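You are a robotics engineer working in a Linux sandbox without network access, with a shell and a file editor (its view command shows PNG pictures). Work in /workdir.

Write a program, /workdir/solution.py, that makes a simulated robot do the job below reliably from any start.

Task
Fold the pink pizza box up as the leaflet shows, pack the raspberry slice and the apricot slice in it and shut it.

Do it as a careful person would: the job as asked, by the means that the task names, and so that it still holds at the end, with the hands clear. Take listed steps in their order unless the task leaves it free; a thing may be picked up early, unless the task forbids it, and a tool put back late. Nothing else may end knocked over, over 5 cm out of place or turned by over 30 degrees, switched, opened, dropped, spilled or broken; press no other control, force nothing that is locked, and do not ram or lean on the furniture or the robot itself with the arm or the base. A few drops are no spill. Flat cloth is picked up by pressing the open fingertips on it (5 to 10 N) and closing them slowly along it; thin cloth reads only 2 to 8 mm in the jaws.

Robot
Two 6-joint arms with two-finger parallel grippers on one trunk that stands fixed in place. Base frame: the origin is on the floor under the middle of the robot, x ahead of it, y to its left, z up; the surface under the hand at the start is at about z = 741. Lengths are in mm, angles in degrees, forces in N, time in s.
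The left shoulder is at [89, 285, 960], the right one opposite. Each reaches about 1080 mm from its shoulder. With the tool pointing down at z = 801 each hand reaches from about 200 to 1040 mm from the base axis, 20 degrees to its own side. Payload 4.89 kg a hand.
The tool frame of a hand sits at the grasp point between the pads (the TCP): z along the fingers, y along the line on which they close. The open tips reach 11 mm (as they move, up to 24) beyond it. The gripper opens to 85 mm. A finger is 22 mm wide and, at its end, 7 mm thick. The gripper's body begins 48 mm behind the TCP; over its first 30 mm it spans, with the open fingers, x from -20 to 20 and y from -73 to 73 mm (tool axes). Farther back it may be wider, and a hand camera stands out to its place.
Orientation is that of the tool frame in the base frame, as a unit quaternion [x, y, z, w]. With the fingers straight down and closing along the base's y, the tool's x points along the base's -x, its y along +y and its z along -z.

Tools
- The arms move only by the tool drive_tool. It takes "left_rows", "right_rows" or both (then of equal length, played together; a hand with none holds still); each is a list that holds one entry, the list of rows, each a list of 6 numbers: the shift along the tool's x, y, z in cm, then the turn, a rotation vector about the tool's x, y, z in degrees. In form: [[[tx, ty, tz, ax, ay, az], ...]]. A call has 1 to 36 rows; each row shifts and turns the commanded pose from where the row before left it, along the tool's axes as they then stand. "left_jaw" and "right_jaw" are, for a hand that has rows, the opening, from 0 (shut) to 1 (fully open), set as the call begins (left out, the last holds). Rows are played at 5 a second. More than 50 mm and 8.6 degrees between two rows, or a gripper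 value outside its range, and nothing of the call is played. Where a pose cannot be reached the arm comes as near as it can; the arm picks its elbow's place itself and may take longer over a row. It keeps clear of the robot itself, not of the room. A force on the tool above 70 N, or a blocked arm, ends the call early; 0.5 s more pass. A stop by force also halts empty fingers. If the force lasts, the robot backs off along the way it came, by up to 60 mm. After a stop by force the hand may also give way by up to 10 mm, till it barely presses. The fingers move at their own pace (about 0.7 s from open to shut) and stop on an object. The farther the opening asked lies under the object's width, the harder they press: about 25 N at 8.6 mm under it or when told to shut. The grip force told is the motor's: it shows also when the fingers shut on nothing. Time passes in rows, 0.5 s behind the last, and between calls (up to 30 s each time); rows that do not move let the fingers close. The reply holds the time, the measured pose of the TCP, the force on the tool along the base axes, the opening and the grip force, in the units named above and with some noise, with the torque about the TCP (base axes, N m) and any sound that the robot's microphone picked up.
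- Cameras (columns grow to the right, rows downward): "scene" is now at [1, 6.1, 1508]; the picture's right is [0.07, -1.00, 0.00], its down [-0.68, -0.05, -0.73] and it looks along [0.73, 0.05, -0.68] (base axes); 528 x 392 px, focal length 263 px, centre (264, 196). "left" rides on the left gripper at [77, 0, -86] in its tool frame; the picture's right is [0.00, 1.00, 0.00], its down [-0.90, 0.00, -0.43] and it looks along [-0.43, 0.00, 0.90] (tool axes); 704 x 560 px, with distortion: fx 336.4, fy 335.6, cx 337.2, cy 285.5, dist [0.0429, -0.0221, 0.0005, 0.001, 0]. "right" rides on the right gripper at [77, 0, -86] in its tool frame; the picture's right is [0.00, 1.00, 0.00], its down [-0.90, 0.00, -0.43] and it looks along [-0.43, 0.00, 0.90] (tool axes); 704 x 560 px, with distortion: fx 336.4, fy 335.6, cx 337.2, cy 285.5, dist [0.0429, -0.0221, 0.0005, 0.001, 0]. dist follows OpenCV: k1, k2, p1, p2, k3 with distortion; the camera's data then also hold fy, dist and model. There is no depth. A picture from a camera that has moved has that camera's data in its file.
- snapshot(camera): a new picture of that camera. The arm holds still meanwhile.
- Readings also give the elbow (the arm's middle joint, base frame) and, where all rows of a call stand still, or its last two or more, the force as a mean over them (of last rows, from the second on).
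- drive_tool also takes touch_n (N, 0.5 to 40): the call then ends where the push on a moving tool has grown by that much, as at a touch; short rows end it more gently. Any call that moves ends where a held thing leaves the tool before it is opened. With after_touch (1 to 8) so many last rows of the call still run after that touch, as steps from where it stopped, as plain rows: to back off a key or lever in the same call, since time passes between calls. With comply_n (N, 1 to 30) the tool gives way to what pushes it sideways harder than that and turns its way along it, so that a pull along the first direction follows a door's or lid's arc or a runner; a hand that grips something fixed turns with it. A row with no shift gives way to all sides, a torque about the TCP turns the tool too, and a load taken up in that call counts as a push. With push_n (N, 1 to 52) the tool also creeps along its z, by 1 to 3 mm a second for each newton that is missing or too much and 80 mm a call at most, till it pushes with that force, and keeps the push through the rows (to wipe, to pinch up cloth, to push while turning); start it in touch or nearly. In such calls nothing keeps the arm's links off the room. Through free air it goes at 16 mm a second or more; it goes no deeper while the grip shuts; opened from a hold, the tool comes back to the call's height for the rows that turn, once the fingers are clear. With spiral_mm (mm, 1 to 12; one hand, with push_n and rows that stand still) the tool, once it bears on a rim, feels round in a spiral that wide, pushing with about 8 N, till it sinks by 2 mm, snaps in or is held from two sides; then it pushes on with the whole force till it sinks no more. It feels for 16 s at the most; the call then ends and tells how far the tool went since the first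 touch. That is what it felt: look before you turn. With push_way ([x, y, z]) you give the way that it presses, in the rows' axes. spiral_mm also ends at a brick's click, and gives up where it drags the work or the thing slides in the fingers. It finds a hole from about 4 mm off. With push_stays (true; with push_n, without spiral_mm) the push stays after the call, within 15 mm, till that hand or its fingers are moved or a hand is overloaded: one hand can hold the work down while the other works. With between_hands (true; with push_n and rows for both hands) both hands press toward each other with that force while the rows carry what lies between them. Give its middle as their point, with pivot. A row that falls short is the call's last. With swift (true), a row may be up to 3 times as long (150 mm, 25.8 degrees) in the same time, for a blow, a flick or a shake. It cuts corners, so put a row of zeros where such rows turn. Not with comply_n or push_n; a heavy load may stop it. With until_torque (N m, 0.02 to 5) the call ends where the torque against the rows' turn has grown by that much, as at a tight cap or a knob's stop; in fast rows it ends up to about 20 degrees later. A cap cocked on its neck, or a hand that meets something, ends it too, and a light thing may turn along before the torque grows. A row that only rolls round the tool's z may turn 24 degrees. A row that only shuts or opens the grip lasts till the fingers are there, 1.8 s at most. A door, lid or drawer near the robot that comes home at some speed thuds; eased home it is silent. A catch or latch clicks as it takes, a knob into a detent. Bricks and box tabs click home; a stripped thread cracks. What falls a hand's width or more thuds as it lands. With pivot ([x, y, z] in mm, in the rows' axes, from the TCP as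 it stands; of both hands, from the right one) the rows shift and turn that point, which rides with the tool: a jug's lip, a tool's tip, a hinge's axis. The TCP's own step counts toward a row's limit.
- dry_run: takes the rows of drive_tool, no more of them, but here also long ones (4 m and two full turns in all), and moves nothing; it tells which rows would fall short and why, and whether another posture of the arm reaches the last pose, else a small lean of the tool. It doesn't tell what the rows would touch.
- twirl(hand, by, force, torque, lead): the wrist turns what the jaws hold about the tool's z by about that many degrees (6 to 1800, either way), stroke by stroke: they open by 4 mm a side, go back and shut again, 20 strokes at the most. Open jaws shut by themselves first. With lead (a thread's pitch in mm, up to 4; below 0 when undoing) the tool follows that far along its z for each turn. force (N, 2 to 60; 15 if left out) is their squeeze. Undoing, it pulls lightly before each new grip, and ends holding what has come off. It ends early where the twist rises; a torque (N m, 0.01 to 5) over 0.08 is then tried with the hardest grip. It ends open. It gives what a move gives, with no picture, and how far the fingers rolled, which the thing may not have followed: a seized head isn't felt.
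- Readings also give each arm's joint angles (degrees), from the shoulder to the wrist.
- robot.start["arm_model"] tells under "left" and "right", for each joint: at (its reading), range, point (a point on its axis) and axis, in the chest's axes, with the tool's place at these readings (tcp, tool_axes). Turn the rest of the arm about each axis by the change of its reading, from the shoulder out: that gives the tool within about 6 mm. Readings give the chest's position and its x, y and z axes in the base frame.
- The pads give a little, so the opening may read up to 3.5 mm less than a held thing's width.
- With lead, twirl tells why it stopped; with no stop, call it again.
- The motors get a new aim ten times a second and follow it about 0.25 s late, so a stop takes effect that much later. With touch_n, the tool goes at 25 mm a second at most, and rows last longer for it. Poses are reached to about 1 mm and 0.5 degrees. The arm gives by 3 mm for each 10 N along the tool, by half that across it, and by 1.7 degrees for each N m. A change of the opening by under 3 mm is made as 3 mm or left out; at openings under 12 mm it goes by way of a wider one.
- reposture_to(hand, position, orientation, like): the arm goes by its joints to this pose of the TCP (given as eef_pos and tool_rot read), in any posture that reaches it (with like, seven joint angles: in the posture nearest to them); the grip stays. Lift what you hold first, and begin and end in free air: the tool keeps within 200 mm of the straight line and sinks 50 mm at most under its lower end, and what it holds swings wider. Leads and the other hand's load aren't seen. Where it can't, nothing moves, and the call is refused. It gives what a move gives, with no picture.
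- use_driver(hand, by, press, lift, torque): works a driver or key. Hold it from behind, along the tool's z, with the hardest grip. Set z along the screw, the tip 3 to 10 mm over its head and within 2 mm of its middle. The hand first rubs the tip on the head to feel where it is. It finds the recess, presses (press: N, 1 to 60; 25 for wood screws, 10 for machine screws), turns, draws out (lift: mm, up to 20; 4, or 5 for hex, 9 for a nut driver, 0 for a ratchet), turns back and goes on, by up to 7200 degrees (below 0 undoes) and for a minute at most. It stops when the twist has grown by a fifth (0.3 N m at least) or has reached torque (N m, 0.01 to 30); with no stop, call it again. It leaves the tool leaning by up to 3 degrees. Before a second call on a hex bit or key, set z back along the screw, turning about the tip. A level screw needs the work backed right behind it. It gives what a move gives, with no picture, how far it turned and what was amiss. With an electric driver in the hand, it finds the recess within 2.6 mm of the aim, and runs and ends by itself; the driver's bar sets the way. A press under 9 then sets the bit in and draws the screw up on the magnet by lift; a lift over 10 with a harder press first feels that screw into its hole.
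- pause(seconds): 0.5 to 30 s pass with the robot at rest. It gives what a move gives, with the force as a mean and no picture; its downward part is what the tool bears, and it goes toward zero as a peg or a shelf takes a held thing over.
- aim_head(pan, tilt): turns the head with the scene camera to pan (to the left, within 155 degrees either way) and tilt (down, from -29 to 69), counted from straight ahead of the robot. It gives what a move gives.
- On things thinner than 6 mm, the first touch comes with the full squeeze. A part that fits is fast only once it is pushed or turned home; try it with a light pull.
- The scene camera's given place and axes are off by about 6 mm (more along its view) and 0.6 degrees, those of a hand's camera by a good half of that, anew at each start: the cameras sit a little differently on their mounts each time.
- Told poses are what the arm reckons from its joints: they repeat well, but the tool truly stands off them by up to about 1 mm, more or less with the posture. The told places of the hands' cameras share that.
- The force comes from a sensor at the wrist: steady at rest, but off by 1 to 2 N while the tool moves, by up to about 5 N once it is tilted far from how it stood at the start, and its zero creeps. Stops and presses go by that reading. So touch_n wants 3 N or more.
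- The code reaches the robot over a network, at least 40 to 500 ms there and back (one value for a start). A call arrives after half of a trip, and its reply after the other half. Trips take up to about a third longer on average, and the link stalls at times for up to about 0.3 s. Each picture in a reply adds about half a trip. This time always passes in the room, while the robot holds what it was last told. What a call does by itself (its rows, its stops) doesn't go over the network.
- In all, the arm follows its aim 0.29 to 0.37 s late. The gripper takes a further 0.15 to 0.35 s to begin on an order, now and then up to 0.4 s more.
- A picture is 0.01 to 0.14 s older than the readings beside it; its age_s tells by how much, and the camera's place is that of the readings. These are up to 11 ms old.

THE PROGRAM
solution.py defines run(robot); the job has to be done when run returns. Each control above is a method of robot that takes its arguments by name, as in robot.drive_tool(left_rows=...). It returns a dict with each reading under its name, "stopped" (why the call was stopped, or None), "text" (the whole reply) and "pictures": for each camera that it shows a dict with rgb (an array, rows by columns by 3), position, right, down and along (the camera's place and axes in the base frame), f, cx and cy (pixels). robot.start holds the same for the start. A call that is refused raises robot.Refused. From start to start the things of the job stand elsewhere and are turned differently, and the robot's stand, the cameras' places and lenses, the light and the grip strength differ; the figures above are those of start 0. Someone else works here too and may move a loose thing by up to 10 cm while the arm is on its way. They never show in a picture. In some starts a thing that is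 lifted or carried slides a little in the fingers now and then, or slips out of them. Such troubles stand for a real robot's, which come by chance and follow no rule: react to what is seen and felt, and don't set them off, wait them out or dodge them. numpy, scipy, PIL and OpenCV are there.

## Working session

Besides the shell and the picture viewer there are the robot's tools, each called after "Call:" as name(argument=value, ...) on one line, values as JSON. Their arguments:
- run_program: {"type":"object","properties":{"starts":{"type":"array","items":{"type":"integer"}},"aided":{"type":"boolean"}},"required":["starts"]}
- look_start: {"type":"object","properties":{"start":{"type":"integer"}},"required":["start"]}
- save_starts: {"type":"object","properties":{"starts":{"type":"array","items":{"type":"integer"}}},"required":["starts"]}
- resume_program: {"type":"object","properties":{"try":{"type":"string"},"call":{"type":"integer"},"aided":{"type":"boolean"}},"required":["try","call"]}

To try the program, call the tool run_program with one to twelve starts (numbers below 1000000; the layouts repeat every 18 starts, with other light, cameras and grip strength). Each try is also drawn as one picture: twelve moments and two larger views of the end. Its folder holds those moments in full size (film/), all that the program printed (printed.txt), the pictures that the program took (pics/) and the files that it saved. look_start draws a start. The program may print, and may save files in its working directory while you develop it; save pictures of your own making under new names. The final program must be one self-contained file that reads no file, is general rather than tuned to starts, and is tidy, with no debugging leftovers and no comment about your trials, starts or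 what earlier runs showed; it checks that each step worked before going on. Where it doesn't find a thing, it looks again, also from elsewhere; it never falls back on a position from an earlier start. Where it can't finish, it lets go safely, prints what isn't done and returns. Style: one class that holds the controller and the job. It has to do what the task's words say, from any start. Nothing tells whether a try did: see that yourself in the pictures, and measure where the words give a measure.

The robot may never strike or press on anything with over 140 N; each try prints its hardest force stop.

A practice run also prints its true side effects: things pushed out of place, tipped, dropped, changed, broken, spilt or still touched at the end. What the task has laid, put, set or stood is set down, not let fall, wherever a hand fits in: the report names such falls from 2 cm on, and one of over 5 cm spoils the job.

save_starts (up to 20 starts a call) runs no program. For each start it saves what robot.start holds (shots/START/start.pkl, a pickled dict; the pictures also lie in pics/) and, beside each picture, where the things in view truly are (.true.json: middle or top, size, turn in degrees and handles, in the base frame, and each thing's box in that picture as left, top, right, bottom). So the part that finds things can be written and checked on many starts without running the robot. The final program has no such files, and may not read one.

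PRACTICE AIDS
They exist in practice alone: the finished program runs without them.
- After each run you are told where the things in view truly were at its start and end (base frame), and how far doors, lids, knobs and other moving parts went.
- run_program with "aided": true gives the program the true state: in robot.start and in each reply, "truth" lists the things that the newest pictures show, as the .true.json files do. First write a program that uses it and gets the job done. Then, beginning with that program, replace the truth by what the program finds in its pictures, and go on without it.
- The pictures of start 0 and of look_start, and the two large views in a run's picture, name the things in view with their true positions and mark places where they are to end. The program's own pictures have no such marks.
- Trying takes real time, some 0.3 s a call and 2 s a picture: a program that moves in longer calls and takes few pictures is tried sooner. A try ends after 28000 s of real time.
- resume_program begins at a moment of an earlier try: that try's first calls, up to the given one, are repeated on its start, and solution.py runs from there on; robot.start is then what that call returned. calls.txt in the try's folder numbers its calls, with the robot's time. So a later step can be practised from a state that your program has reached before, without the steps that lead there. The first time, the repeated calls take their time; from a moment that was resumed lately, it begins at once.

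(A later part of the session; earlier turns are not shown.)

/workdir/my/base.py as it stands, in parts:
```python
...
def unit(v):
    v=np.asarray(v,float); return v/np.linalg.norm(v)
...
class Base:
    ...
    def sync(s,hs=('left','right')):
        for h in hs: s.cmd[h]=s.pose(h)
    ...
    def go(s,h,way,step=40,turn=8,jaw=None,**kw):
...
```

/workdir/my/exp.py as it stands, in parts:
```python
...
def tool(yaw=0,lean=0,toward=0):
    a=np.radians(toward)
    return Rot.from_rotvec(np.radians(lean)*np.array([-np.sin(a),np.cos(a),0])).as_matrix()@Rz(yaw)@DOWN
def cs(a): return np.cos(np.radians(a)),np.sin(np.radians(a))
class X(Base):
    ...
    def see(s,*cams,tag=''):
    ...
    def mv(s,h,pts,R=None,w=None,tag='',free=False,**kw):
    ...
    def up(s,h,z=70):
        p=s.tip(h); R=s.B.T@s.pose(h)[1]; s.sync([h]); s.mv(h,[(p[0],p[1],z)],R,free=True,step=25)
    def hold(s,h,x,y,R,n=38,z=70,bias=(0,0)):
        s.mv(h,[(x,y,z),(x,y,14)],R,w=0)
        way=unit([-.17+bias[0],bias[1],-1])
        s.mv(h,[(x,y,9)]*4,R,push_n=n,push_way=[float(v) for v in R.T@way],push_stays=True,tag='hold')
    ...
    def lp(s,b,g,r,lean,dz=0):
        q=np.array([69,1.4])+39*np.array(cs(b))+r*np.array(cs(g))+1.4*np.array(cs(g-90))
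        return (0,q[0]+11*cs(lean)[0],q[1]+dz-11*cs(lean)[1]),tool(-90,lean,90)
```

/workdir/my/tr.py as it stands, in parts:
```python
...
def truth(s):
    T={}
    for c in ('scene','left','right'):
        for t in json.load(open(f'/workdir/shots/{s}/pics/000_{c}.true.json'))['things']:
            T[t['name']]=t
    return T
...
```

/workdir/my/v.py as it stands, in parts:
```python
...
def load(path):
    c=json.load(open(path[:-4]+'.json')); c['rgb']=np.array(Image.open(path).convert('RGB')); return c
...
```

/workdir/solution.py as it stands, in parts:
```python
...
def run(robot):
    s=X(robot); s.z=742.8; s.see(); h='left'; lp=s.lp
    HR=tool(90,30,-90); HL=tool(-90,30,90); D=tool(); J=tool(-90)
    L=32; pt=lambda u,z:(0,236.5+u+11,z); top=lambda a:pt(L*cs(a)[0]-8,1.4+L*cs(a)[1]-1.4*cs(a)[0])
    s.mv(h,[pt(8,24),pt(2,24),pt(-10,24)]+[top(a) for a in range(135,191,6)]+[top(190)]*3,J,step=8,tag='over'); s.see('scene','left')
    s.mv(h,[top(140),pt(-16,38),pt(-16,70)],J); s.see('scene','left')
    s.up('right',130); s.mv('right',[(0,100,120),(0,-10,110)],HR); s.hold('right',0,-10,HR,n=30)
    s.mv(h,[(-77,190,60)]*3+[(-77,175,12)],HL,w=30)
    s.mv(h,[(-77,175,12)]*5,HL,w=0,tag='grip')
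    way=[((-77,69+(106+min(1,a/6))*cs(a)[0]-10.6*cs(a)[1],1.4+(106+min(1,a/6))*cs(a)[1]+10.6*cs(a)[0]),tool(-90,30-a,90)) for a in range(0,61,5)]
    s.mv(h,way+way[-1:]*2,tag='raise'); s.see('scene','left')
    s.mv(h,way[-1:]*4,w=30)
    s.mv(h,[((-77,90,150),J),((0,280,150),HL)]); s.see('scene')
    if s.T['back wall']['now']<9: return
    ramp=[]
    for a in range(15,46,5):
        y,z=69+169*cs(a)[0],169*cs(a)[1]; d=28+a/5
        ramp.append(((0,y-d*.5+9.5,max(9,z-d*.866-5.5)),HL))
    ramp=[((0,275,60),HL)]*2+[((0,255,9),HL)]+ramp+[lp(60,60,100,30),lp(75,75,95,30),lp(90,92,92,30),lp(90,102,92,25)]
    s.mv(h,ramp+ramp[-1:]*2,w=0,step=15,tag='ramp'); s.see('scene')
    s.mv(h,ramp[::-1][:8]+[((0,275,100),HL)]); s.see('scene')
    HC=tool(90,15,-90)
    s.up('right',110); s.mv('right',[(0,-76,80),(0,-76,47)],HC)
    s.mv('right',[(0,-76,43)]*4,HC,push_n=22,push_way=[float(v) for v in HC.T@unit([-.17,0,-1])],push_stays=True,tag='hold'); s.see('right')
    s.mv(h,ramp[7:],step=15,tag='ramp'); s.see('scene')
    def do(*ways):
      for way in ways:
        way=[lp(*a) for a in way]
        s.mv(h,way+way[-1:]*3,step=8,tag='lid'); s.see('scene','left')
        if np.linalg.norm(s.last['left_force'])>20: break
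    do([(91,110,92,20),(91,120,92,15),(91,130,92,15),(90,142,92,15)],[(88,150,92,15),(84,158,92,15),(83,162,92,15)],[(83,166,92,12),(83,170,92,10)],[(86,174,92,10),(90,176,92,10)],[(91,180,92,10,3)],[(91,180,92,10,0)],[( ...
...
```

```bash
cd /workdir && cat my/sh.py my/v.py my/tr.py my/log.sh my/last.sh; python3 -c "
import json
for t in json.load(open('shots/1/pics/000_scene.true.json')): print(t)
" | cut -c1-500
```

```text
import sys,glob,subprocess; sys.path.insert(0,'/workdir/my')
from v import *
d=sorted(glob.glob('/workdir/runs/'+sys.argv[1]+'*'))[-1]
fs=sorted(glob.glob(d+'/pics/*'+sys.argv[2]+'*.png'))
fs=eval('fs['+sys.argv[3]+']') if ':' in sys.argv[3] else [fs[int(i)] for i in sys.argv[3].split(',')]
cols=int(sys.argv[4]) if len(sys.argv)>4 else 3
sheet(fs,'/workdir/my/a.png',cols,1500//cols if cols>2 else 704)
import json,numpy as np,cv2,sys,glob,os
from PIL import Image
from scipy.spatial.transform import Rotation as Rot
def load(path):
    c=json.load(open(path[:-4]+'.json')); c['rgb']=np.array(Image.open(path).convert('RGB')); return c
def project(c,P):
    P=np.asarray(P,float); d=P-np.array(c['position']); z=d@np.array(c['along']); x=d@np.array(c['right'])/z; y=d@np.array(c['down'])/z
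    if 'dist' in c:
        k1,k2,p1,p2,k3=c['dist']; r=np.minimum(x*x+y*y,2.5); k=1+k1*r+k2*r*r+k3*r**3
        x,y=x*k+2*p1*x*y+p2*(r+2*x*x), y*k+p1*(r+2*y*y)+2*p2*x*y
    return np.stack([c['f']*x+c['cx'],c.get('fy',c['f'])*y+c['cy']],-1)
def ortho(c,o,yaw,xr,yr,res=3):
    R=Rot.from_euler('z',yaw,degrees=True).as_matrix()
    X,Y=np.meshgrid(np.arange(xr[0],xr[1],1/res),np.arange(yr[0],yr[1],1/res),indexing='ij')
    P=np.stack([X,Y,0*X],-1)@R.T+o; uv=project(c,P).astype(np.float32)
    return cv2.remap(c['rgb'],uv[...,0],uv[...,1],cv2.INTER_CUBIC)
def sheet(paths,out,cols=3,w=528):
    ims=[Image.open(p).convert('RGB') for p in paths]; h=int(w*0.8)
    W=Image.new('RGB',(w*cols,h*((len(ims)+cols-1)//cols)))
    from PIL import ImageDraw
    for i,m in enumerate(ims):
        m=m.resize((w,int(w*m.height/m.width)),Image.LANCZOS); ImageDraw.Draw(m).text((3,3),os.path.basename(paths[i]),fill=(255,255,0)); W.paste(m,(w*(i%cols),h*(i//cols)))
    W.save(out)
import json,pickle,numpy as np
def truth(s):
    T={}
    for c in ('scene','left','right'):
        for t in json.load(open(f'/workdir/shots/{s}/pics/000_{c}.true.json'))['things']:
            T[t['name']]=t
    return T
if __name__=='__main__':
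  names=set()
  for s in range(18):
    T=truth(s); names|=set(T)
    print(s,*[ (n[:6],T[n]['centre'],T[n]['size'],T[n]['yaw']) for n in ('pink pizza box','raspberry slice','apricot slice','pastry board') if n in T])
  print(names)
  for s in (0,1,2,3,7):
    T=truth(s); b=T['pink pizza box']; a=T['pink pizza box back wall']['axis']; y=np.arctan2(a[1],a[0]); R=np.array([[np.cos(y),np.sin(y),0],[-np.sin(y),np.cos(y),0],[0,0,1]])
    print(s)
    for n,t in sorted(T.items()):
        if 'pivot' in t:
            f=lambda p:(R@(np.array(p)-b['centre'])).round(0)
            print(' ',n,f(t['centre']),f(t['pivot']),(R@t['axis']).round(1),[f(h) for h in t.get('handles',[])],t['shut_open'])
cat $(sh /workdir/my/last.sh $1)/log.txt | sed "s/left /L/g; s/right /R/g; s/back ear/be/g; s/front ear/fe/g; s/'//g; s/\.0,/,/g; s/  */ /g" | sed "s/, 74[0-9].0\]/]/" | cut -c1-260 | head -${2:-90}
ls -d /workdir/runs/*/ | sort | tail -${1:-1} | head -1
time_s
things
```

```bash
cd /workdir && python3 -c "
import sys; sys.path.insert(0,'my')
from tr import *
for n,t in truth(1).items(): print(t)
" | cut -c1-600; cat runs/026_start1/printed.txt | cut -c1-600 | head -40; tail -62 runs/026_start1/calls.txt | cut -c1-100
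```

```text
{'name': 'pink pizza box', 'centre': [782.0, 185.0, 744.0], 'size': [163.0, 138.0, 3.0], 'yaw': 5.0, 'tilt': 0, 'foot_top_z': [743.0, 746.0], 'box': [612, 333, 712, 438]}
{'name': 'raspberry slice', 'centre': [850.0, -71.0, 763.0], 'size': [110.0, 34.0, 17.0], 'yaw': 172.0, 'tilt': 0, 'foot_top_z': [755.0, 772.0], 'box': [448, 410, 487, 470]}
{'name': 'pink pizza box inside', 'top': [782.0, 187.0, 746.0], 'size': [136.0, 101.0], 'yaw': 5.0}
{'name': 'apricot slice', 'centre': [812.0, -152.0, 763.0], 'size': [110.0, 34.0, 17.0], 'yaw': 9.0, 'tilt': 0, 'foot_top_z': [755.0, 772.0], 'box': [397, 376, 431, 450]}
{'name': 'pink pizza box left back ear', 'centre': [674.0, 264.0, 744.0], 'handles': [[681.0, 281.0, 744.0]], 'moves': 'turns', 'axis': [1.0, 0.09, 0.0], 'pivot': [675.0, 242.0, 744.0], 'now': 0.0, 'shut_open': [90.0, 0.0]}
{'name': 'pink pizza box left side', 'centre': [681.0, 177.0, 744.0], 'moves': 'turns', 'axis': [-0.09, 1.0, 0.0], 'pivot': [701.0, 178.0, 744.0], 'now': 0.0, 'shut_open': [90.0, 0.0], 'box': [649, 303, 712, 338]}
{'name': 'pastry board', 'centre': [807.0, -107.0, 749.0], 'size': [200.0, 170.0, 12.0], 'yaw': -84.0, 'tilt': 0, 'foot_top_z': [743.0, 755.0], 'box': [365, 340, 539, 459]}
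{'name': 'pink pizza box left lid wing', 'centre': [676.0, 352.0, 744.0], 'handles': [[667.0, 359.0, 744.0]], 'moves': 'turns', 'axis': [-0.09, 1.0, 0.0], 'pivot': [691.0, 351.0, 744.0], 'now': 0.0, 'shut_open': [90.0, 0.0]}
{'name': 'pink pizza box left front ear', 'centre': [689.0, 87.0, 744.0], 'handles': [[699.0, 70.0, 744.0]], 'moves': 'turns', 'axis': [-1.0, -0.09, 0.0], 'pivot': [686.0, 111.0, 744.0], 'now': -0.0, 'shut_open': [90.0, 0.0], 'box': [605, 309, 662, 338]}
{'name': 'pink pizza box back wall', 'centre': [774.0, 274.0, 744.0], 'moves': 'turns', 'axis': [1.0, 0.09, 0.0], 'pivot': [776.0, 254.0, 744.0], 'now': -0.0, 'shut_open': [90.0, 0.0]}
{'name': 'pink pizza box lid', 'centre': [767.0, 357.0, 744.0], 'moves': 'turns', 'axis': [1.0, 0.09, 0.0], 'pivot': [773.0, 293.0, 744.0], 'now': 0.0, 'shut_open': [90.0, 0.0]}
{'name': 'pink pizza box front wall', 'centre': [790.0, 97.0, 744.0], 'moves': 'turns', 'axis': [-1.0, -0.09, 0.0], 'pivot': [788.0, 116.0, 744.0], 'now': -0.0, 'shut_open': [90.0, 0.0], 'box': [583, 336, 648, 441]}
242 464.5 s drive_tool
243 468.5 s drive_tool
244 468.9 s snapshot
245 471.9 s drive_tool
246 472.3 s snapshot
247 473.1 s snapshot
248 474.8 s drive_tool
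249 475.2 s snapshot
250 475.8 s snapshot
251 481.9 s drive_tool
252 482.4 s snapshot
253 483.0 s snapshot
254 484.9 s drive_tool
255 485.3 s snapshot
256 485.9 s snapshot
257 488.2 s drive_tool
258 490.3 s drive_tool
259 492.0 s drive_tool
260 494.0 s drive_tool
261 496.6 s drive_tool
262 499.4 s drive_tool
263 503.4 s drive_tool
264 503.8 s snapshot
265 504.4 s snapshot
266 506.9 s drive_tool
267 510.2 s drive_tool
268 510.6 s snapshot
269 518.5 s drive_tool
270 519.1 s snapshot
271 522.8 s drive_tool
272 523.2 s snapshot
273 525.6 s drive_tool
274 527.3 s drive_tool
275 529.3 s drive_tool
276 529.7 s snapshot
277 535.0 s drive_tool
278 535.4 s snapshot
279 539.6 s drive_tool
280 540.0 s snapshot
281 540.6 s snapshot
282 543.5 s drive_tool
283 544.1 s snapshot
284 544.8 s snapshot
285 547.0 s drive_tool
286 547.5 s snapshot
287 548.1 s snapshot
288 550.4 s drive_tool
289 550.8 s snapshot
290 551.5 s snapshot
291 553.6 s drive_tool
292 554.0 s snapshot
293 554.6 s snapshot
294 556.7 s drive_tool
295 557.1 s snapshot
296 557.8 s snapshot
297 559.9 s drive_tool
298 560.4 s snapshot
299 561.0 s snapshot
300 564.8 s drive_tool
301 565.3 s snapshot
302 565.9 s snapshot
303 566.6 s snapshot
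```

View /workdir/runs/026_start1/film.png

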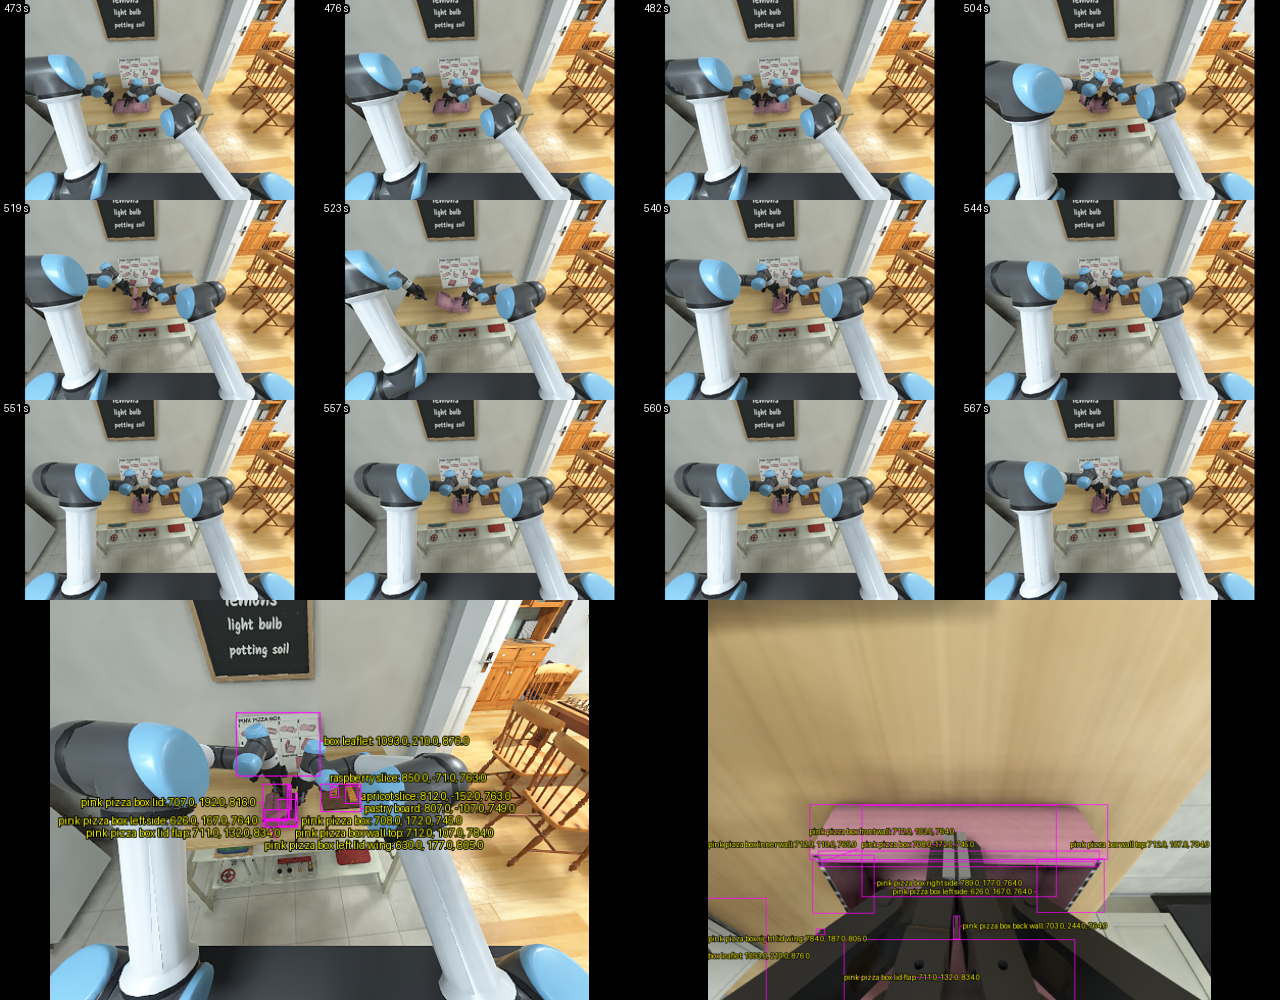

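```bash
cd /workdir
sed -n '/^def run/,$p' runs/021_start1/solution.py; grep -v "^  T" runs/021_start1/log.txt | cut -c1-150; sed -n '215,250p' runs/021_start1/calls.txt | tr '\n' ';'; echo; sh my/log.sh 2 60 | tail -22
```

```text
def run(robot):
    s=X(robot); s.z=742.8; s.see(); h='right'
    HR=tool(90,30,-90); HL=tool(-90,30,90); D=tool(); J=tool(-90)
    s.mv(h,[(0,-64,60)]*3+[(0,-64,48)],D,w=0)
    for z in (40,36,32,50):
        s.mv(h,[(0,-64,z)]*4,D,step=3,tag='press'); s.see('right')
    s.up('left',90); s.mv('left',[(-100,200,90)],J)
    s.mv(h,[(0,-30,110)],HR)
    s.hold('right',0,150,HR,z=100)
    s.fold2('left',(-77,190),(-1,0),31.5,-90,D,'left lid wing',85,first=165,d=3,more=4)
    s.fold2('left',(77,190),(1,0),31.5,-90,D,'right lid wing',85,first=165,d=3,more=4)
    s.fold2('left',(0,236.5),(0,1),32,0,J,'lid flap',90,first=170,d=3,more=5,w=60,lean=3.8)
press 354.5 right tip [ -0.3 -63.8  42.4] err [-0.3  0.2  2.4] F [-2.4 -0.1  5.7] w 0.0 17.5 heard: click, click
press 357.2 right tip [ -0.2 -62.8  42.2] err [-0.2  1.1  6.2] F [-2.9  1.3 12.3] w 0.0 17.0
press 360.0 right tip [ -0.3 -62.8  41.7] err [-0.3  1.1  9.7] F [-4.7  0.6 19.5] w 0.0 16.6
press 363.6 right tip [ -0.5 -64.4  49.8] err [-0.4 -0.4 -0.2] F [-0.3  0.9  0. ] w 0.0 19.4
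 366.1 left tip [-2.  43.6 72.4] err [ -2.4  -3.  -17.6] F [-0.1  0.3  0.5] w 0.0 21.4
hold 377.4 right tip [ -0.7 150.    7.7] err [-1.  -0.2 -1.5] F [-0.2 -2.7 32.6] w 0.0 17.1
edge 0.9 F [-8.1  2.2  1. ] z 0.6 w 83.5
lift 386.4 left tip [-58.1 190.8  22.2] err [-3.5  0.7  0.8] F [-13.1   2.4   3.6] w 85.2 8.4
up 399.5 left tip [-88.8 190.4  24.3] err [-0.3  0.3  0.9] F [-5.  -0.2  2.5] w 0.0 17.0
over165 403.4 left tip [-47.9 190.1  13.8] err [1.5 0.  2.9] F [ 0.6 -2.   4.4] w 0.0 16.8
edge -0.8 F [ 4.1 -0.1 -0.5] z 1.0 w 83.2
lift 421.4 left tip [ 56.4 190.4  23.1] err [3.6 0.4 2. ] F [ 8.5 -0.8  1.1] w 84.5 5.3
up 432.9 left tip [ 90.6 189.7  25. ] err [ 2.1 -0.4  1.6] F [ 4.1 -0.9  1.1] w 0.0 16.9
over165 436.8 left tip [ 49.2 190.1  12.3] err [-0.2  0.   1.4] F [-2.3 -0.4  3.9] w 0.0 17.1
edge -1.6 F [ 1.   3.7 -0.4] z 0.7 w 61.2
lift 453.0 left tip [  0.9 226.3  23.6] err [1.  4.3 2.4] F [-0.4 11.1  4.5] w 63.2 6.6
up 464.5 left tip [  0.9 249.1  24.1] err [1.  1.  0.4] F [-0.3  3.3  1.5] w 0.0 16.7
over170 468.5 left tip [  0.7 207.1  10. ] err [ 0.7 -0.9  1.6] F [ 0.2 -2.4  3. ] w 0.0 17.7
215 406.7 s drive_tool;216 407.1 s snapshot;217 407.8 s snapshot;218 409.5 s drive_tool;219 414.1 s drive_tool;220 416.3 s drive_tool;221 418.1 s drive_tool;222 421.4 s drive_tool;223 423.6 s drive_tool;224 424.1 s snapshot;225 424.7 s snapshot;226 428.7 s drive_tool;227 432.9 s drive_tool;228 436.8 s drive_tool;229 437.2 s snapshot;230 440.1 s drive_tool;231 440.5 s snapshot;232 441.2 s snapshot;233 442.9 s drive_tool;234 445.6 s drive_tool;235 448.0 s drive_tool;236 449.6 s drive_tool;237 453.0 s drive_tool;238 455.2 s drive_tool;239 455.7 s snapshot;240 456.3 s snapshot;241 460.1 s drive_tool;242 464.5 s drive_tool;243 468.5 s drive_tool;244 468.9 s snapshot;245 471.9 s drive_tool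;246 472.3 s snapshot;247 473.1 s snapshot;248 474.8 s drive_tool;
 T [[709, 172], 4, 0] {Lbe: 84.7, Llid wing: 87.6, Lside: 89.5, lid flap: 91.9, Rbe: 86.2, Rlid wing: 89, wall top: 85.1}
 T [[709, 172], 4, 0] {Lbe: 84.7, Llid wing: 87.6, Lside: 89.5, lid flap: 91.9, Rbe: 86.2, Rlid wing: 89, wall top: 85.1}
 478.1 Rtip [ -1.1 152.1 107.4] err [ -0.8 2. -22.4] F [0.4 0.7 1.1] w 0.0 19.0
hold 482.7 Rtip [ -0.9 -58.1 47.9] err [-1. -0.2 -2.2] F [ 1.6 -0.2 19.1] w 0.0 16.8
 T [[708, 171], 4, 0] {front wall: 89.3, Lbe: 84.7, Llid wing: 87.6, Lside: 89.5, lid flap: 91.9, Rbe: 86.2, Rlid wing: 89, Rside: 89.5, wall top: 85.1}
grip 488.7 Ltip [-76. 184.9 10.9] err [ 1. 0. -1.] F [-0.8 0.1 0.7] w 2.8 21.3
raise 491.8 Ltip [-76.6 162.4 77.6] err [0.4 3.3 0.5] F [-2.1 7.2 -0.7] w 2.8 21.9
 T [[709, 170, 750.0], 4, 5] {back wall: 21.5, front wall: 90.7, inner wall: 87.2, Lbe: 84.7, Lfe: 90.1, Llid wing: 90.2, Lside: 89.5, lid: 4.5, lid flap: 91.9, Rbe: 86.2, Rlid wing: 89, Rside: 89.5, wall top: 92.1}
raise 496.7 Ltip [-76.8 59.9 119.2] err [0.1 1.2 0.8] F [-3.5 3.6 -0.7] w 2.8 21.8
 T [[709, 169], 4, 2] {back wall: 89.7, front wall: 90.6, inner wall: 87.1, Lbe: 89.5, Lfe: 90, Llid wing: 90.2, Lside: 89.5, lid: -4.6, lid flap: 89.3, Rbe: 89.5, Rside: 89.5, wall top: 92.5}
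 T [[709, 169], 4, 0] {back wall: 38.7, front wall: 89.6, inner wall: 86.5, Lbe: 84.8, Lfe: 89.5, Lside: 89.5, lid flap: 89, Rbe: 86.3, Rlid wing: 89, Rside: 89.5, wall top: 92.5}
ramp 510.6 Ltip [ 0.1 179.5 82.3] err [ 0.1 -0.4 0.2] F [0. 0.1 0.2] w 0.0 21.4
lid 518.3 Ltip [ 0.7 9.5 97.2] err [ 0.5 1.2 -0. ] F [0.1 0.3 1.7] w 0.0 17.3
 T [[709, 169], 4, 0] {back wall: 90.6, front wall: 90, inner wall: 86.5, Lbe: 90, Lfe: 89.5, Llid wing: 87.6, Lside: 89.5, lid: 50.8, lid flap: 89, Rbe: 90.1, Rlid wing: 89, Rside: 89.5, wall top: 92.5}
 521.2 Rtip [ -3. -90.8 48.1] err [ -3. -0.9 -14. ] F [0.9 0. 0.9] w 0.0 19.8
stop 523.7 Rtip [ -0.6 -79.6 21.3] err [-0.6 0.5 -0.6] F [ 0.6 -0. 0.6] w 0.0 19.6
 T [[715, 56], 5, 0] {back wall: 55.2, front wall: 89.2, inner wall: 86.4, Lbe: 86.5, Llid wing: 87.6, Lside: 89.5, lid: 26.3, lid flap: 89, Rbe: 86.5, Rlid wing: 89, Rside: 89.5, wall top: 92.5}
STOP stopped in row 19 (Lhand): the force on the tool passed its limit at 80 N (the reading
lid 529.1 Ltip [ 6.7 27.5 93.3] err [ 6.5 26.5 23.7] F [-2.6 4.7 2.9] w 0.0 16.7
```

```bash
cd /workdir && cat my/base.py my/exp.py > solution.py && cat >> solution.py <<'E'
def run(robot):
    s=X(robot); s.z=742.8; s.see(); h='left'; lp=s.lp
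    HR=tool(90,30,-90); HL=tool(-90,30,90); D=tool(); J=tool(-90)
    s.mv(h,[(0,285,26),(0,290,60)],J); s.see('scene','left')
    s.up('right',130); s.mv('right',[(0,100,120),(0,-15,110)],HR); s.hold('right',0,-15,HR,n=30)
    def corner(y,z,lean): return (0,y+11*cs(lean)[0],z-11*cs(lean)[1]),tool(-90,lean,90)
    way=[corner(275,60,40),corner(272,16,40),corner(254,16,40)]
    s.mv(h,way,w=0,step=15,tag='low')
    way=[]
    for a in range(0,46,3):
        u,v=np.interp(a,[0,20,45],[180,174,168]),np.interp(a,[0,20,45],[14.6,9,0])
        way.append(corner(69+u*cs(a)[0]-v*cs(a)[1],1.4+u*cs(a)[1]+v*cs(a)[0],40))
    s.mv(h,way[:8]+way[7:8]*2,tag='scoop'); s.see('scene','left')
    s.mv(h,way[8:]+way[-1:]*2,tag='scoop'); s.see('scene','left')
    if s.T['back wall']['now']<9: return
    ramp=[lp(60,60,115,35),lp(75,75,110,30),lp(90,92,105,30),lp(90,105,105,30),lp(90,120,105,30)]
    s.mv(h,ramp+ramp[-1:]*2,w=0,step=15,tag='ramp'); s.see('scene')
    s.mv(h,ramp[::-1]+[((0,240,120),HL)]); s.see('scene')
    HC=tool(90,15,-90)
    s.up('right',110); s.mv('right',[(0,-76,80),(0,-76,47)],HC)
    s.mv('right',[(0,-76,43)]*4,HC,push_n=22,push_way=[float(v) for v in HC.T@unit([-.17,0,-1])],push_stays=True,tag='hold'); s.see('right')
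    def op(b,g,r,lean):
        q=np.array([69,1.4])+39*np.array(cs(b))+r*np.array(cs(g))+1.4*np.array(cs(g-90))
        return (0,q[0]+42.5*cs(lean)[0],q[1]-42.5*cs(lean)[1]),tool(0,lean,90)
    def rock(lean,y=70.6,z=30): return (0,y-42.5*cs(lean)[0],z+42.5*cs(lean)[1]),tool(0,lean,90)
    s.mv(h,[op(35,40,115,45)]*2,w=85)
    way=[op(b,g,r,l) for b,g,r,l in ((45,52,115,45),(60,70,112,45),(75,90,108,45),(88,110,100,45),(90,125,92,42),(90,140,84,40))]
    s.mv(h,way+way[-1:]*2,step=15,tag='lid'); s.see('scene','left')
    s.mv(h,[rock(36,72)]*3,step=8,turn=3,tag='lid'); s.see('scene','left')
    F=tool(90,10,-90)
    p,R=s.cmd['right']; s.go('right',[(p+s.B@[0,-4,25],R),(p+s.B@[0,-30,35],R)],step=10); s.sync(['right']); s.see('scene','left')
    s.mv('right',[(0,-108,54)]*2,F,tag='r')
    s.mv(h,[rock(25)]*3,step=8,turn=3,tag='lid'); s.see('scene','left','right')
    for way in ([(-80,56),(-70,51)],[(-63,47.5),(-58,47)]):
        way=[(0,y-10.8,z-1.9) for y,z in way]
        s.mv('right',way+way[-1:]*3,F,step=4,tag='flap'); s.see('left','right')
    s.mv(h,[rock(15)]*4,step=4,turn=2,tag='lid'); s.see('left','right')
    s.mv('right',[(0,-100,60)],F,step=8); s.see('left','right')
    s.mv(h,[rock(6)]*4,step=4,turn=2,tag='lid'); s.see('left','right')
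    s.mv(h,[rock(6,z=26)]*4,step=4,turn=2,tag='lid'); s.see('left','right')
    s.mv(h,[rock(6,y=75,z=36),rock(6,y=85,z=60),rock(6,y=150,z=160)],step=10,tag='off'); s.see('scene','left','right')
    robot.pause(seconds=20); s.see('scene','left','right')
E
```

```text
(no output)
```

Call:
resume_program(try="021_start1", call=242, aided=true)

```text
start 1: the program ran to its end; ended at 579 s after 65 calls; force stops 0; side effects: none; picture: runs/027_start1/film.png
truly, at the start (base frame, mm): pink pizza box middle [782.0, 185.0, 744.0], turned 5.0 degrees; raspberry slice middle [850.0, -71.0, 763.0], turned 172.0 degrees; pink pizza box inside top [782.0, 187.0, 746.0], turned 5.0 degrees; apricot slice middle [812.0, -152.0, 763.0], turned 9.0 degrees; pink pizza box left back ear middle [674.0, 264.0, 744.0], turned to 0.0 degrees (shut 90.0, open 0.0); pink pizza box left side middle [681.0, 177.0, 744.0], turned to 0.0 degrees (shut 90.0, open 0.0); pastry board middle [807.0, -107.0, 749.0], turned -84.0 degrees; pink pizza box left lid wing middle [676.0, 352.0, 744.0], turned to 0.0 degrees (shut 90.0, open 0.0); pink pizza box left front ear middle [689.0, 87.0, 744.0], turned to -0.0 degrees (shut 90.0, open 0.0); pink pizza box back wall middle [774.0, 274.0, 744.0], turned to -0.0 degrees (shut 90.0, open 0.0); pink pizza box lid middle [767.0, 357.0, 744.0], turned to 0.0 degrees (shut 90.0, open 0.0); pink pizza box front wall middle [790.0, 97.0, 744.0], turned to -0.0 degrees (shut 90.0, open 0.0)
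truly, at the end (base frame, mm): pink pizza box middle [713.0, 162.0, 744.0], turned 5.0 degrees; raspberry slice middle [850.0, -71.0, 763.0], turned 172.0 degrees; pink pizza box inside top [712.0, 164.0, 746.0], turned 5.0 degrees; apricot slice middle [812.0, -152.0, 763.0], turned 9.0 degrees; pink pizza box lid flap middle [702.0, 269.0, 885.0], turned to 62.2 degrees (shut 90.0, open 0.0); pink pizza box wall top middle [719.0, 96.0, 784.0], turned to 85.2 degrees (shut 90.0, open 0.0); pink pizza box front wall middle [719.0, 93.0, 764.0], turned to 89.2 degrees (shut 90.0, open 0.0); pink pizza box inner wall middle [718.0, 100.0, 765.0], turned to 93.7 degrees (shut 90.0, open 0.0); pink pizza box left front ear middle [661.0, 91.0, 764.0], turned to 89.5 degrees (shut 90.0, open 0.0); pink pizza box lid middle [702.0, 276.0, 813.0], turned to 77.1 degrees (shut 90.0, open 0.0); pink pizza box right lid wing middle [780.0, 269.0, 817.0], turned to 89.1 degrees (shut 90.0, open 0.0); pink pizza box left lid wing middle [626.0, 254.0, 817.0], turned to 87.6 degrees (shut 90.0, open 0.0); pink pizza box left side middle [631.0, 154.0, 764.0], turned to 88.6 degrees (shut 90.0, open 0.0); pink pizza box right side middle [794.0, 170.0, 764.0], turned to 89.4 degrees (shut 90.0, open 0.0); pink pizza box back wall middle [704.0, 250.0, 747.0], turned to 7.3 degrees (shut 90.0, open 0.0); pink pizza box right back ear middle [766.0, 228.0, 764.0], turned to 101.9 degrees (shut 90.0, open 0.0)
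truly, parts that move: pink pizza box left back ear turns from 90 (shut) to 0 (open) degrees: 0 at the start, 0 to 171.1 on the way, 102.1 at the end; pink pizza box left side turns from 90 (shut) to 0 (open) degrees: 0 at the start, 0 to 89.6 on the way, 88.6 at the end; pink pizza box left lid wing turns from 90 (shut) to 0 (open) degrees: 0 at the start, 0 to 160 on the way, 87.6 at the end; pink pizza box left front ear turns from 90 (shut) to 0 (open) degrees: -0 at the start, -0 to 90.6 on the way, 89.5 at the end; pink pizza box back wall turns from 90 (shut) to 0 (open) degrees: -0 at the start, -0.2 to 21 on the way, 7.3 at the end; pink pizza box lid turns from 90 (shut) to 0 (open) degrees: 0 at the start, 0 to 130.1 on the way, 77.1 at the end; pink pizza box front wall turns from 90 (shut) to 0 (open) degrees: -0 at the start, -0 to 90.2 on the way, 89.2 at the end; pink pizza box wall top turns from 90 (shut) to 0 (open) degrees: 75.5 at the start, 75.5 to 85.2 on the way, 85.2 at the end
```

```bash
cd /workdir && sh my/log.sh 1 70 | sed 's/front wall: [0-9.]*, //; s/inner wall: [0-9.]*, //; s/[LR]side: 89.5,//g; s/wall top: 85.1//'
```

```text
 T [[709, 172], 4, 0] {Lbe: 84.7, Llid wing: 87.6,  lid flap: 89.5, Rbe: 86.2, Rlid wing: 89.1,  }
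 T [[709, 172], 4, 0] {Lbe: 84.7, Llid wing: 87.6,  lid flap: 89.6, Rbe: 86.2, Rlid wing: 89,  }
 T [[709, 172], 4, 0] {Lbe: 84.7, Llid wing: 87.6,  lid flap: 47.4, Rbe: 86.2, Rlid wing: 89,  }
 470.5 Rtip [ -1.3 151.9 106.8] err [ -1.2 1.7 -23. ] F [ 1. 0.2 -0.2] w 0.0 19.5
hold 476.1 Rtip [ -0.9 -15. 7.7] err [-1. -0.1 -1.4] F [-2.4 -1.8 28.4] w 0.0 17.2
low 479.2 Ltip [ 0.1 261.6 8.4] err [ 0.1 -0.7 -0.6] F [ 0.3 -0. 0.8] w 0.0 21.6
scoop 482.3 Ltip [ -0.3 236.6 65.3] err [-0.3 0.2 0.5] F [2. 3.1 0.9] w 0.0 17.3
 T [[708, 172], 4, 0] {back wall: 10.9, Lbe: 84.7, Lfe: 89.5,  lid: 12.1, lid flap: 61, Rbe: 86.2, Rlid wing: 89,  }
scoop 486.7 Ltip [ -0.1 196.4 113. ] err [-0.1 0.3 -0.2] F [1.4 2.2 1. ] w 0.0 16.7
 T [[708, 172], 4, 0] {back wall: 13.7, Lbe: 84.7, Lfe: 89.5,  lid: 35.1, lid flap: 62.3, Rbe: 86.2, Rlid wing: 89,  }
ramp 492.1 Ltip [ -0.2 27.5 126.8] err [-0.2 0.3 0.2] F [1.9 1.1 1.8] w 0.0 17.3
 T [[708, 172], 4, 0] {Lbe: 148.6, Lfe: 89.5, Llid wing: 100, Lside: 88.4, lid: 107.9, lid flap: 49.3, Rbe: 147.5, Rlid wing: 101.7,  }
 T [[708, 172], 4, 0] {back wall: 3.4, Lbe: 85.5, Lfe: 89.5, Lside: 88.4, lid: 54.6, lid flap: 47.5, Rbe: 86.3, Rlid wing: 89.1,  }
 498.5 Rtip [ -1.2 -15.1 94.2] err [ -1.1 0.3 -15.7] F [0.5 0.3 0.4] w 0.0 19.1
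hold 502.2 Rtip [ -0.9 -75.4 39.3] err [-1.1 0.3 -3.8] F [ 0.1 -1.4 21.6] w 0.0 17.0
 T [[708, 172], 4, 0] {back wall: 3.4, Llid wing: 87.6, Lside: 88.6, lid: 54.4, lid flap: 47.5, Rlid wing: 89.1,  }
lid 511.6 Ltip [ 0.1 44. 84. ] err [ 0.1 4.8 15.7] F [-8.8 10.8 39. ] w 86.8 0.9
 T [[708, 171], 4, 0] {Lbe: 146.9, Lfe: 90.5, Llid wing: 99, Lside: 88.6, lid: 116.9, lid flap: 42.2, Rlid wing: 100.3,  wall top: 85.2}
lid 514.8 Ltip [ 0.4 45.6 76.5] err [ 0.3 6.4 20.9] F [-10.7 11.4 48.8] w 88.0 2.2
 T [[708, 171], 4, 0] {Lbe: 148.1, Lfe: 90.6, Llid wing: 99.2, Lside: 88.6, lid: 117.5, lid flap: 60.5, Rlid wing: 100.5,  wall top: 85.2}
 T [[708, 171], 4, 0] {Lbe: 148.1, Lfe: 89.5, Llid wing: 99.3, Lside: 88.6, lid: 117.6, lid flap: 60.5, Rlid wing: 100.5, Rside: 89.4, wall top: 85.2}
r 522.0 Rtip [ -0.4 -108.6 54.8] err [-0.4 -0.7 0.7] F [-0.5 0.2 0.2] w 0.0 19.3
lid 524.3 Ltip [ 1. 34.6 65.1] err [ 0.9 1.3 16.2] F [-8.9 2.6 37.5] w 88.0 2.1
 T [[709, 171], 5, 0] {Lbe: 162, Lfe: 89.5, Llid wing: 99.6, Lside: 88.6, lid: 126.5, lid flap: 62.5, Rlid wing: 101, Rside: 89.4, wall top: 85.2}
flap 529.4 Rtip [ -0. -81. 49.1] err [-0. -0.2 -0.1] F [0. 0.2 0.3] w 0.0 19.4
 T [[709, 171], 5, 0] {Lbe: 162, Lfe: 89.5, Llid wing: 99.6, Lside: 88.6, lid: 126.5, lid flap: 62.5, Rlid wing: 101, Rside: 89.4, wall top: 85.2}
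flap 533.0 Rtip [ -0.3 -69.2 45.3] err [-0.3 -0.5 0.1] F [-0.4 1.2 0.5] w 0.0 19.4
 T [[709, 171], 5, 0] {Lbe: 162, Lfe: 89.5, Llid wing: 99.6, Lside: 88.6, lid: 126.5, lid flap: 62.5, Rbe: 161.3, Rside: 89.4, wall top: 85.2}
lid 537.2 Ltip [ 1.6 31.8 54.5] err [ 1.6 1.6 12.9] F [-4.3 7.3 28.6] w 86.8 0.0
 T [[710, 170], 5, 0] {back wall: 1, Lbe: 165.5, Lfe: 89.5, Llid wing: 99.5, Lside: 88.6, lid: 130.1, lid flap: 78.2, Rbe: 164.8, Rside: 89.4, wall top: 85.2}
 T [[711, 169], 5, 1] {back wall: 1, Lbe: 165.5, Lfe: 89.5, Llid wing: 99.5, Lside: 88.6, lid: 130.1, lid flap: 80, Rbe: 164.8, Rside: 89.4, wall top: 85.2}
lid 544.7 Ltip [ 0.8 29.1 46.2] err [ 0.7 0.4 11.5] F [-5.8 4.2 26.7] w 85.5 0.0
 T [[711, 168], 5, 0] {back wall: 8.2, Lbe: 167.9, Lfe: 89.5, Llid wing: 99.5, Lside: 88.6, lid: 130.1, lid flap: 89.1, Rside: 89.4, wall top: 85.2}
lid 548.0 Ltip [ 1.4 27.9 37.1] err [ 1.3 -0.5 7.4] F [-1.9 1.2 17.4] w 83.2 0.0
 T [[712, 168], 5, 0] {back wall: 21, Lbe: 171.1, Lfe: 89.5, Llid wing: 99.5, Lside: 88.6, lid: 130, lid flap: 114.3, Rlid wing: 101, Rside: 89.4, wall top: 85.2}
off 553.6 Ltip [ 0.7 107.4 164.3] err [ 0.7 -0.3 -0.3] F [-0.2 -1.3 -0.7] w 85.2 0.1
 T [[713, 162], 5, 0] {back wall: 7.3, Lbe: 102.1, Lfe: 89.5, Llid wing: 87.6, Lside: 88.6, lid: 77.1, lid flap: 62.2, Rbe: 101.9, Rlid wing: 89.1, Rside: 89.4, wall top: 85.2}
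 T [[713, 162], 5, 0] {back wall: 7.3, Lfe: 89.5, Llid wing: 87.6, Lside: 88.6, lid: 77.1, lid flap: 62.2, Rbe: 101.9, Rlid wing: 89.1, Rside: 89.4, wall top: 85.2}
```

```bash
cd /workdir && python3 - <<'E'
t=open('solution.py').read()
a=t.index("    def corner(y,z,lean)"); b=t.index("    HC=tool(90,15,-90)\n    s.up('right',110)")
t=t[:a]+'''    s.mv(h,[(-77,190,60)]*3+[(-77,175,12)],HL,w=30)
    s.mv(h,[(-77,175,12)]*5,HL,w=0,tag='grip')
    way=[((-77,69+(106+min(1,a/6))*cs(a)[0]-10.6*cs(a)[1],1.4+(106+min(1,a/6))*cs(a)[1]+10.6*cs(a)[0]),tool(-90,30-a,90)) for a in range(0,61,5)]
    s.mv(h,way+way[-1:]*2,tag='raise'); s.see('scene','left')
    s.mv(h,way[-1:]*4,w=30)
    s.mv(h,[((-77,90,150),J),((0,290,150),HL)]); s.see('scene')
    if s.T['back wall']['now']<9: return
    ramp=[]
    for a in range(15,46,5):
        y,z=69+169*cs(a)[0],169*cs(a)[1]; d=28+a/5
        ramp.append(((0,y-d*.5+9.5,max(9,z-d*.866-5.5)),HL))
    ramp=[((0,280,60),HL)]*2+[((0,255,9),HL)]+ramp+[lp(60,60,100,30),lp(75,75,95,30),lp(90,92,92,30),lp(90,105,92,30),lp(90,120,92,30)]
    s.mv(h,ramp+ramp[-1:]*2,w=0,step=15,tag='ramp'); s.see('scene')
    s.mv(h,ramp[::-1][:8]+[((0,275,100),HL)]); s.see('scene')
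    if s.T['back wall']['now']<30: return
'''+t[b:]
open('solution.py','w').write(t)
E
```

```text
(no output)
```

Call:
resume_program(try="021_start1", call=242, aided=true)

```text
start 1: the program ran to its end; ended at 589 s after 66 calls; force stops 0; side effects: none; picture: runs/028_start1/film.png
truly, at the start (base frame, mm): pink pizza box middle [782.0, 185.0, 744.0], turned 5.0 degrees; raspberry slice middle [850.0, -71.0, 763.0], turned 172.0 degrees; pink pizza box inside top [782.0, 187.0, 746.0], turned 5.0 degrees; apricot slice middle [812.0, -152.0, 763.0], turned 9.0 degrees; pink pizza box left back ear middle [674.0, 264.0, 744.0], turned to 0.0 degrees (shut 90.0, open 0.0); pink pizza box left side middle [681.0, 177.0, 744.0], turned to 0.0 degrees (shut 90.0, open 0.0); pastry board middle [807.0, -107.0, 749.0], turned -84.0 degrees; pink pizza box left lid wing middle [676.0, 352.0, 744.0], turned to 0.0 degrees (shut 90.0, open 0.0); pink pizza box left front ear middle [689.0, 87.0, 744.0], turned to -0.0 degrees (shut 90.0, open 0.0); pink pizza box back wall middle [774.0, 274.0, 744.0], turned to -0.0 degrees (shut 90.0, open 0.0); pink pizza box lid middle [767.0, 357.0, 744.0], turned to 0.0 degrees (shut 90.0, open 0.0); pink pizza box front wall middle [790.0, 97.0, 744.0], turned to -0.0 degrees (shut 90.0, open 0.0)
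truly, at the end (base frame, mm): pink pizza box middle [714.0, 133.0, 744.0], turned 4.0 degrees; raspberry slice middle [850.0, -71.0, 763.0], turned 172.0 degrees; pink pizza box inside top [714.0, 135.0, 746.0], turned 4.0 degrees; apricot slice middle [812.0, -152.0, 763.0], turned 9.0 degrees; pink pizza box wall top middle [718.0, 67.0, 784.0], turned to 89.7 degrees (shut 90.0, open 0.0); pink pizza box inner wall middle [718.0, 71.0, 764.0], turned to 89.2 degrees (shut 90.0, open 0.0); pink pizza box front wall middle [719.0, 64.0, 764.0], turned to 89.2 degrees (shut 90.0, open 0.0); pink pizza box left front ear middle [661.0, 63.0, 764.0], turned to 89.5 degrees (shut 90.0, open 0.0); pink pizza box lid flap middle [710.0, 190.0, 909.0], turned to 49.3 degrees (shut 90.0, open 0.0); pink pizza box lid middle [708.0, 214.0, 838.0], turned to 48.1 degrees (shut 90.0, open 0.0); pink pizza box left side middle [632.0, 127.0, 764.0], turned to 89.5 degrees (shut 90.0, open 0.0); pink pizza box right side middle [795.0, 139.0, 764.0], turned to 89.5 degrees (shut 90.0, open 0.0); pink pizza box left lid wing middle [632.0, 194.0, 838.0], turned to 87.0 degrees (shut 90.0, open 0.0); pink pizza box right lid wing middle [787.0, 205.0, 838.0], turned to 87.6 degrees (shut 90.0, open 0.0); pink pizza box left back ear middle [650.0, 196.0, 764.0], turned to 86.2 degrees (shut 90.0, open 0.0); pink pizza box back wall middle [708.0, 214.0, 760.0], turned to 52.1 degrees (shut 90.0, open 0.0)
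truly, parts that move: pink pizza box left back ear turns from 90 (shut) to 0 (open) degrees: 0 at the start, 0 to 90.1 on the way, 86.2 at the end; pink pizza box left side turns from 90 (shut) to 0 (open) degrees: 0 at the start, 0 to 89.5 on the way, 89.5 at the end; pink pizza box left lid wing turns from 90 (shut) to 0 (open) degrees: 0 at the start, 0 to 89.8 on the way, 87 at the end; pink pizza box left front ear turns from 90 (shut) to 0 (open) degrees: -0 at the start, -0 to 89.5 on the way, 89.5 at the end; pink pizza box back wall turns from 90 (shut) to 0 (open) degrees: -0 at the start, -0.1 to 90.7 on the way, 52.1 at the end; pink pizza box lid turns from 90 (shut) to 0 (open) degrees: 0 at the start, -1.2 to 81.3 on the way, 48.1 at the end; pink pizza box front wall turns from 90 (shut) to 0 (open) degrees: -0 at the start, -0 to 90 on the way, 89.2 at the end; pink pizza box lid flap turns from 90 (shut) to 0 (open) degrees: 89.5 at the start, 47.2 to 89.6 on the way, 49.3 at the end
```

```bash
cd /workdir && sh my/log.sh 1 70 | sed 's/front wall: [0-9.]*, //; s/inner wall: [0-9.]*, //; s/[LR]side: 89.5,//g; s/wall top: 85.1//' | tail -n +7
```

```text
raise 485.9 Ltip [-77.6 113.7 99. ] err [-0.7 0.3 -0.2] F [-0.1 -0.5 -9.3] w 2.8 21.7
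 T [[709, 173], 4, 0] {back wall: 60, Lbe: 87, Llid wing: 89.6,  lid flap: 47.3, Rbe: 87, Rlid wing: 89, Rside: 89.5}
 T [[709, 173], 4, 0] {back wall: 19.8, Lbe: 84.8, Llid wing: 87.6,  lid: -1.2, lid flap: 47.2, Rbe: 86.3, Rlid wing: 89, Rside: 89.5}
ramp 501.9 Ltip [ -1.2 33.3 114.8] err [-1.2 -0.3 -0.5] F [0.2 1.3 0.6] w 0.0 17.1
 T [[709, 173], 4, 0] {back wall: 90.7, Lbe: 90.1, Llid wing: 87.6,  lid: 29.4, lid flap: 47.2, Rbe: 90.1, Rlid wing: 89, Rside: 89.5}
 T [[709, 173], 4, 0] {back wall: 43.3, Lbe: 85.2, Llid wing: 87.6,  lid: 11.7, lid flap: 47.2, Rbe: 86.3, Rlid wing: 89, Rside: 89.5}
 508.6 Rtip [ -2.7 -15.2 94. ] err [ -1.3 0.5 -15.8] F [-0.1 0.2 0.9] w 0.0 19.2
hold 512.2 Rtip [ -0.2 -75.7 39.5] err [-0.4 0. -3.6] F [ 0.5 -1.6 20. ] w 0.0 17.4
 T [[708, 172], 4, 0] {back wall: 43.2, Lbe: 85.2, Llid wing: 87.6,  lid: 11.7, lid flap: 47.2, Rbe: 86.3, Rlid wing: 89,  }
lid 522.6 Ltip [-1.7 37.8 68.4] err [-1.7 -0.3 0.1] F [1. 0.2 2.3] w 85.2 0.6
 T [[708, 172], 4, 0] {back wall: 90.7, Lbe: 90.1, Llid wing: 87.6,  lid: 49.7, lid flap: 47.2, Rbe: 90.1, Rlid wing: 89,  }
lid 525.7 Ltip [-1.6 37.4 55.6] err [-1.6 -0.2 0.5] F [ 0.9 -0.2 2. ] w 85.2 0.9
 T [[708, 172], 4, 0] {back wall: 90.6, Lbe: 90, Llid wing: 87.6,  lid: 58.9, lid flap: 47.2, Rlid wing: 89,  }
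 T [[708, 172], 4, 0] {back wall: 90.6, Lbe: 90, Llid wing: 87.6,  lid: 59.1, lid flap: 47.2, Rlid wing: 89,  }
r 532.0 Rtip [ -0.6 -107.9 54.2] err [-0.5 0.1 0.2] F [-0.4 0.7 0.2] w 0.0 19.9
lid 534.5 Ltip [-0.8 31.4 48. ] err [-0.8 -0.7 -0.1] F [0.8 0.7 1.4] w 85.2 0.0
 T [[709, 167], 4, 0] {back wall: 90.6, Lbe: 90, Llid wing: 87.6,  lid: 70.5, lid flap: 47.2, Rlid wing: 89,  }
flap 539.5 Rtip [ 0.1 -81.1 49.4] err [ 0.2 -0.3 0.3] F [ 0.2 -1.9 1.2] w 0.0 16.8
 T [[709, 167], 4, 0] {back wall: 85.8, Lbe: 89.2, Llid wing: 87.6,  lid: 74.6, lid flap: 60, Rlid wing: 89,  }
flap 543.2 Rtip [ 0.2 -70.5 44.2] err [ 0.3 -1.6 -0.9] F [-0.3 -4. 0.1] w 0.0 16.7
 T [[709, 170], 4, 0] {back wall: 84.1, Lbe: 89, Llid wing: 87.6,  lid: 75.8, lid flap: 77.1, Rlid wing: 89,  }
lid 547.6 Ltip [-0.7 31. 47.8] err [-0.7 1.6 6.1] F [-3.7 5.9 14.5] w 86.5 1.3
 T [[710, 170], 4, 0] {back wall: 87.1, Lbe: 89.3, Llid wing: 87.5,  lid: 78.7, lid flap: 87.3, Rlid wing: 88.9,  wall top: 85.2}
 T [[710, 169], 4, 0] {back wall: 86.5, Lbe: 89.2, Llid wing: 87.5,  lid: 79.4, lid flap: 84.9, Rlid wing: 88.9,  wall top: 85.2}
lid 554.7 Ltip [-0.3 25.2 50.4] err [-0.4 -2.7 16. ] F [-6. -2.7 33.9] w 84.8 0.1
 T [[711, 167], 4, 0] {back wall: 84.9, Lbe: 89.1, Llid wing: 87,  lid: 81.2, lid flap: 80.4, Rlid wing: 88.3,  wall top: 85.5}
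lid 558.1 Ltip [-0.9 27. 50.2] err [-1. -1. 19.8] F [-11.7 1.1 43. ] w 84.8 0.1
 T [[711, 167], 4, 0] {back wall: 84.9, Lbe: 89.1, Llid wing: 87,  lid: 81.3, lid flap: 80, Rlid wing: 87.7,  wall top: 89.1}
off 563.8 Ltip [ -1.7 107.2 164.4] err [-1.7 -0.4 0. ] F [-0.7 -0.8 -0.5] w 84.8 0.1
 T [[714, 133], 4, 0] {back wall: 52.1, Lbe: 86.2, Lfe: 89.5, Llid wing: 87,  lid: 48.1, lid flap: 49.3, Rlid wing: 87.6,  wall top: 89.7}
 T [[714, 133], 4, 0] {back wall: 52.1, Lbe: 86.2, Lfe: 89.5, Llid wing: 87,  lid: 48.1, lid flap: 49.3, Rlid wing: 87.6,  wall top: 89.7}
```

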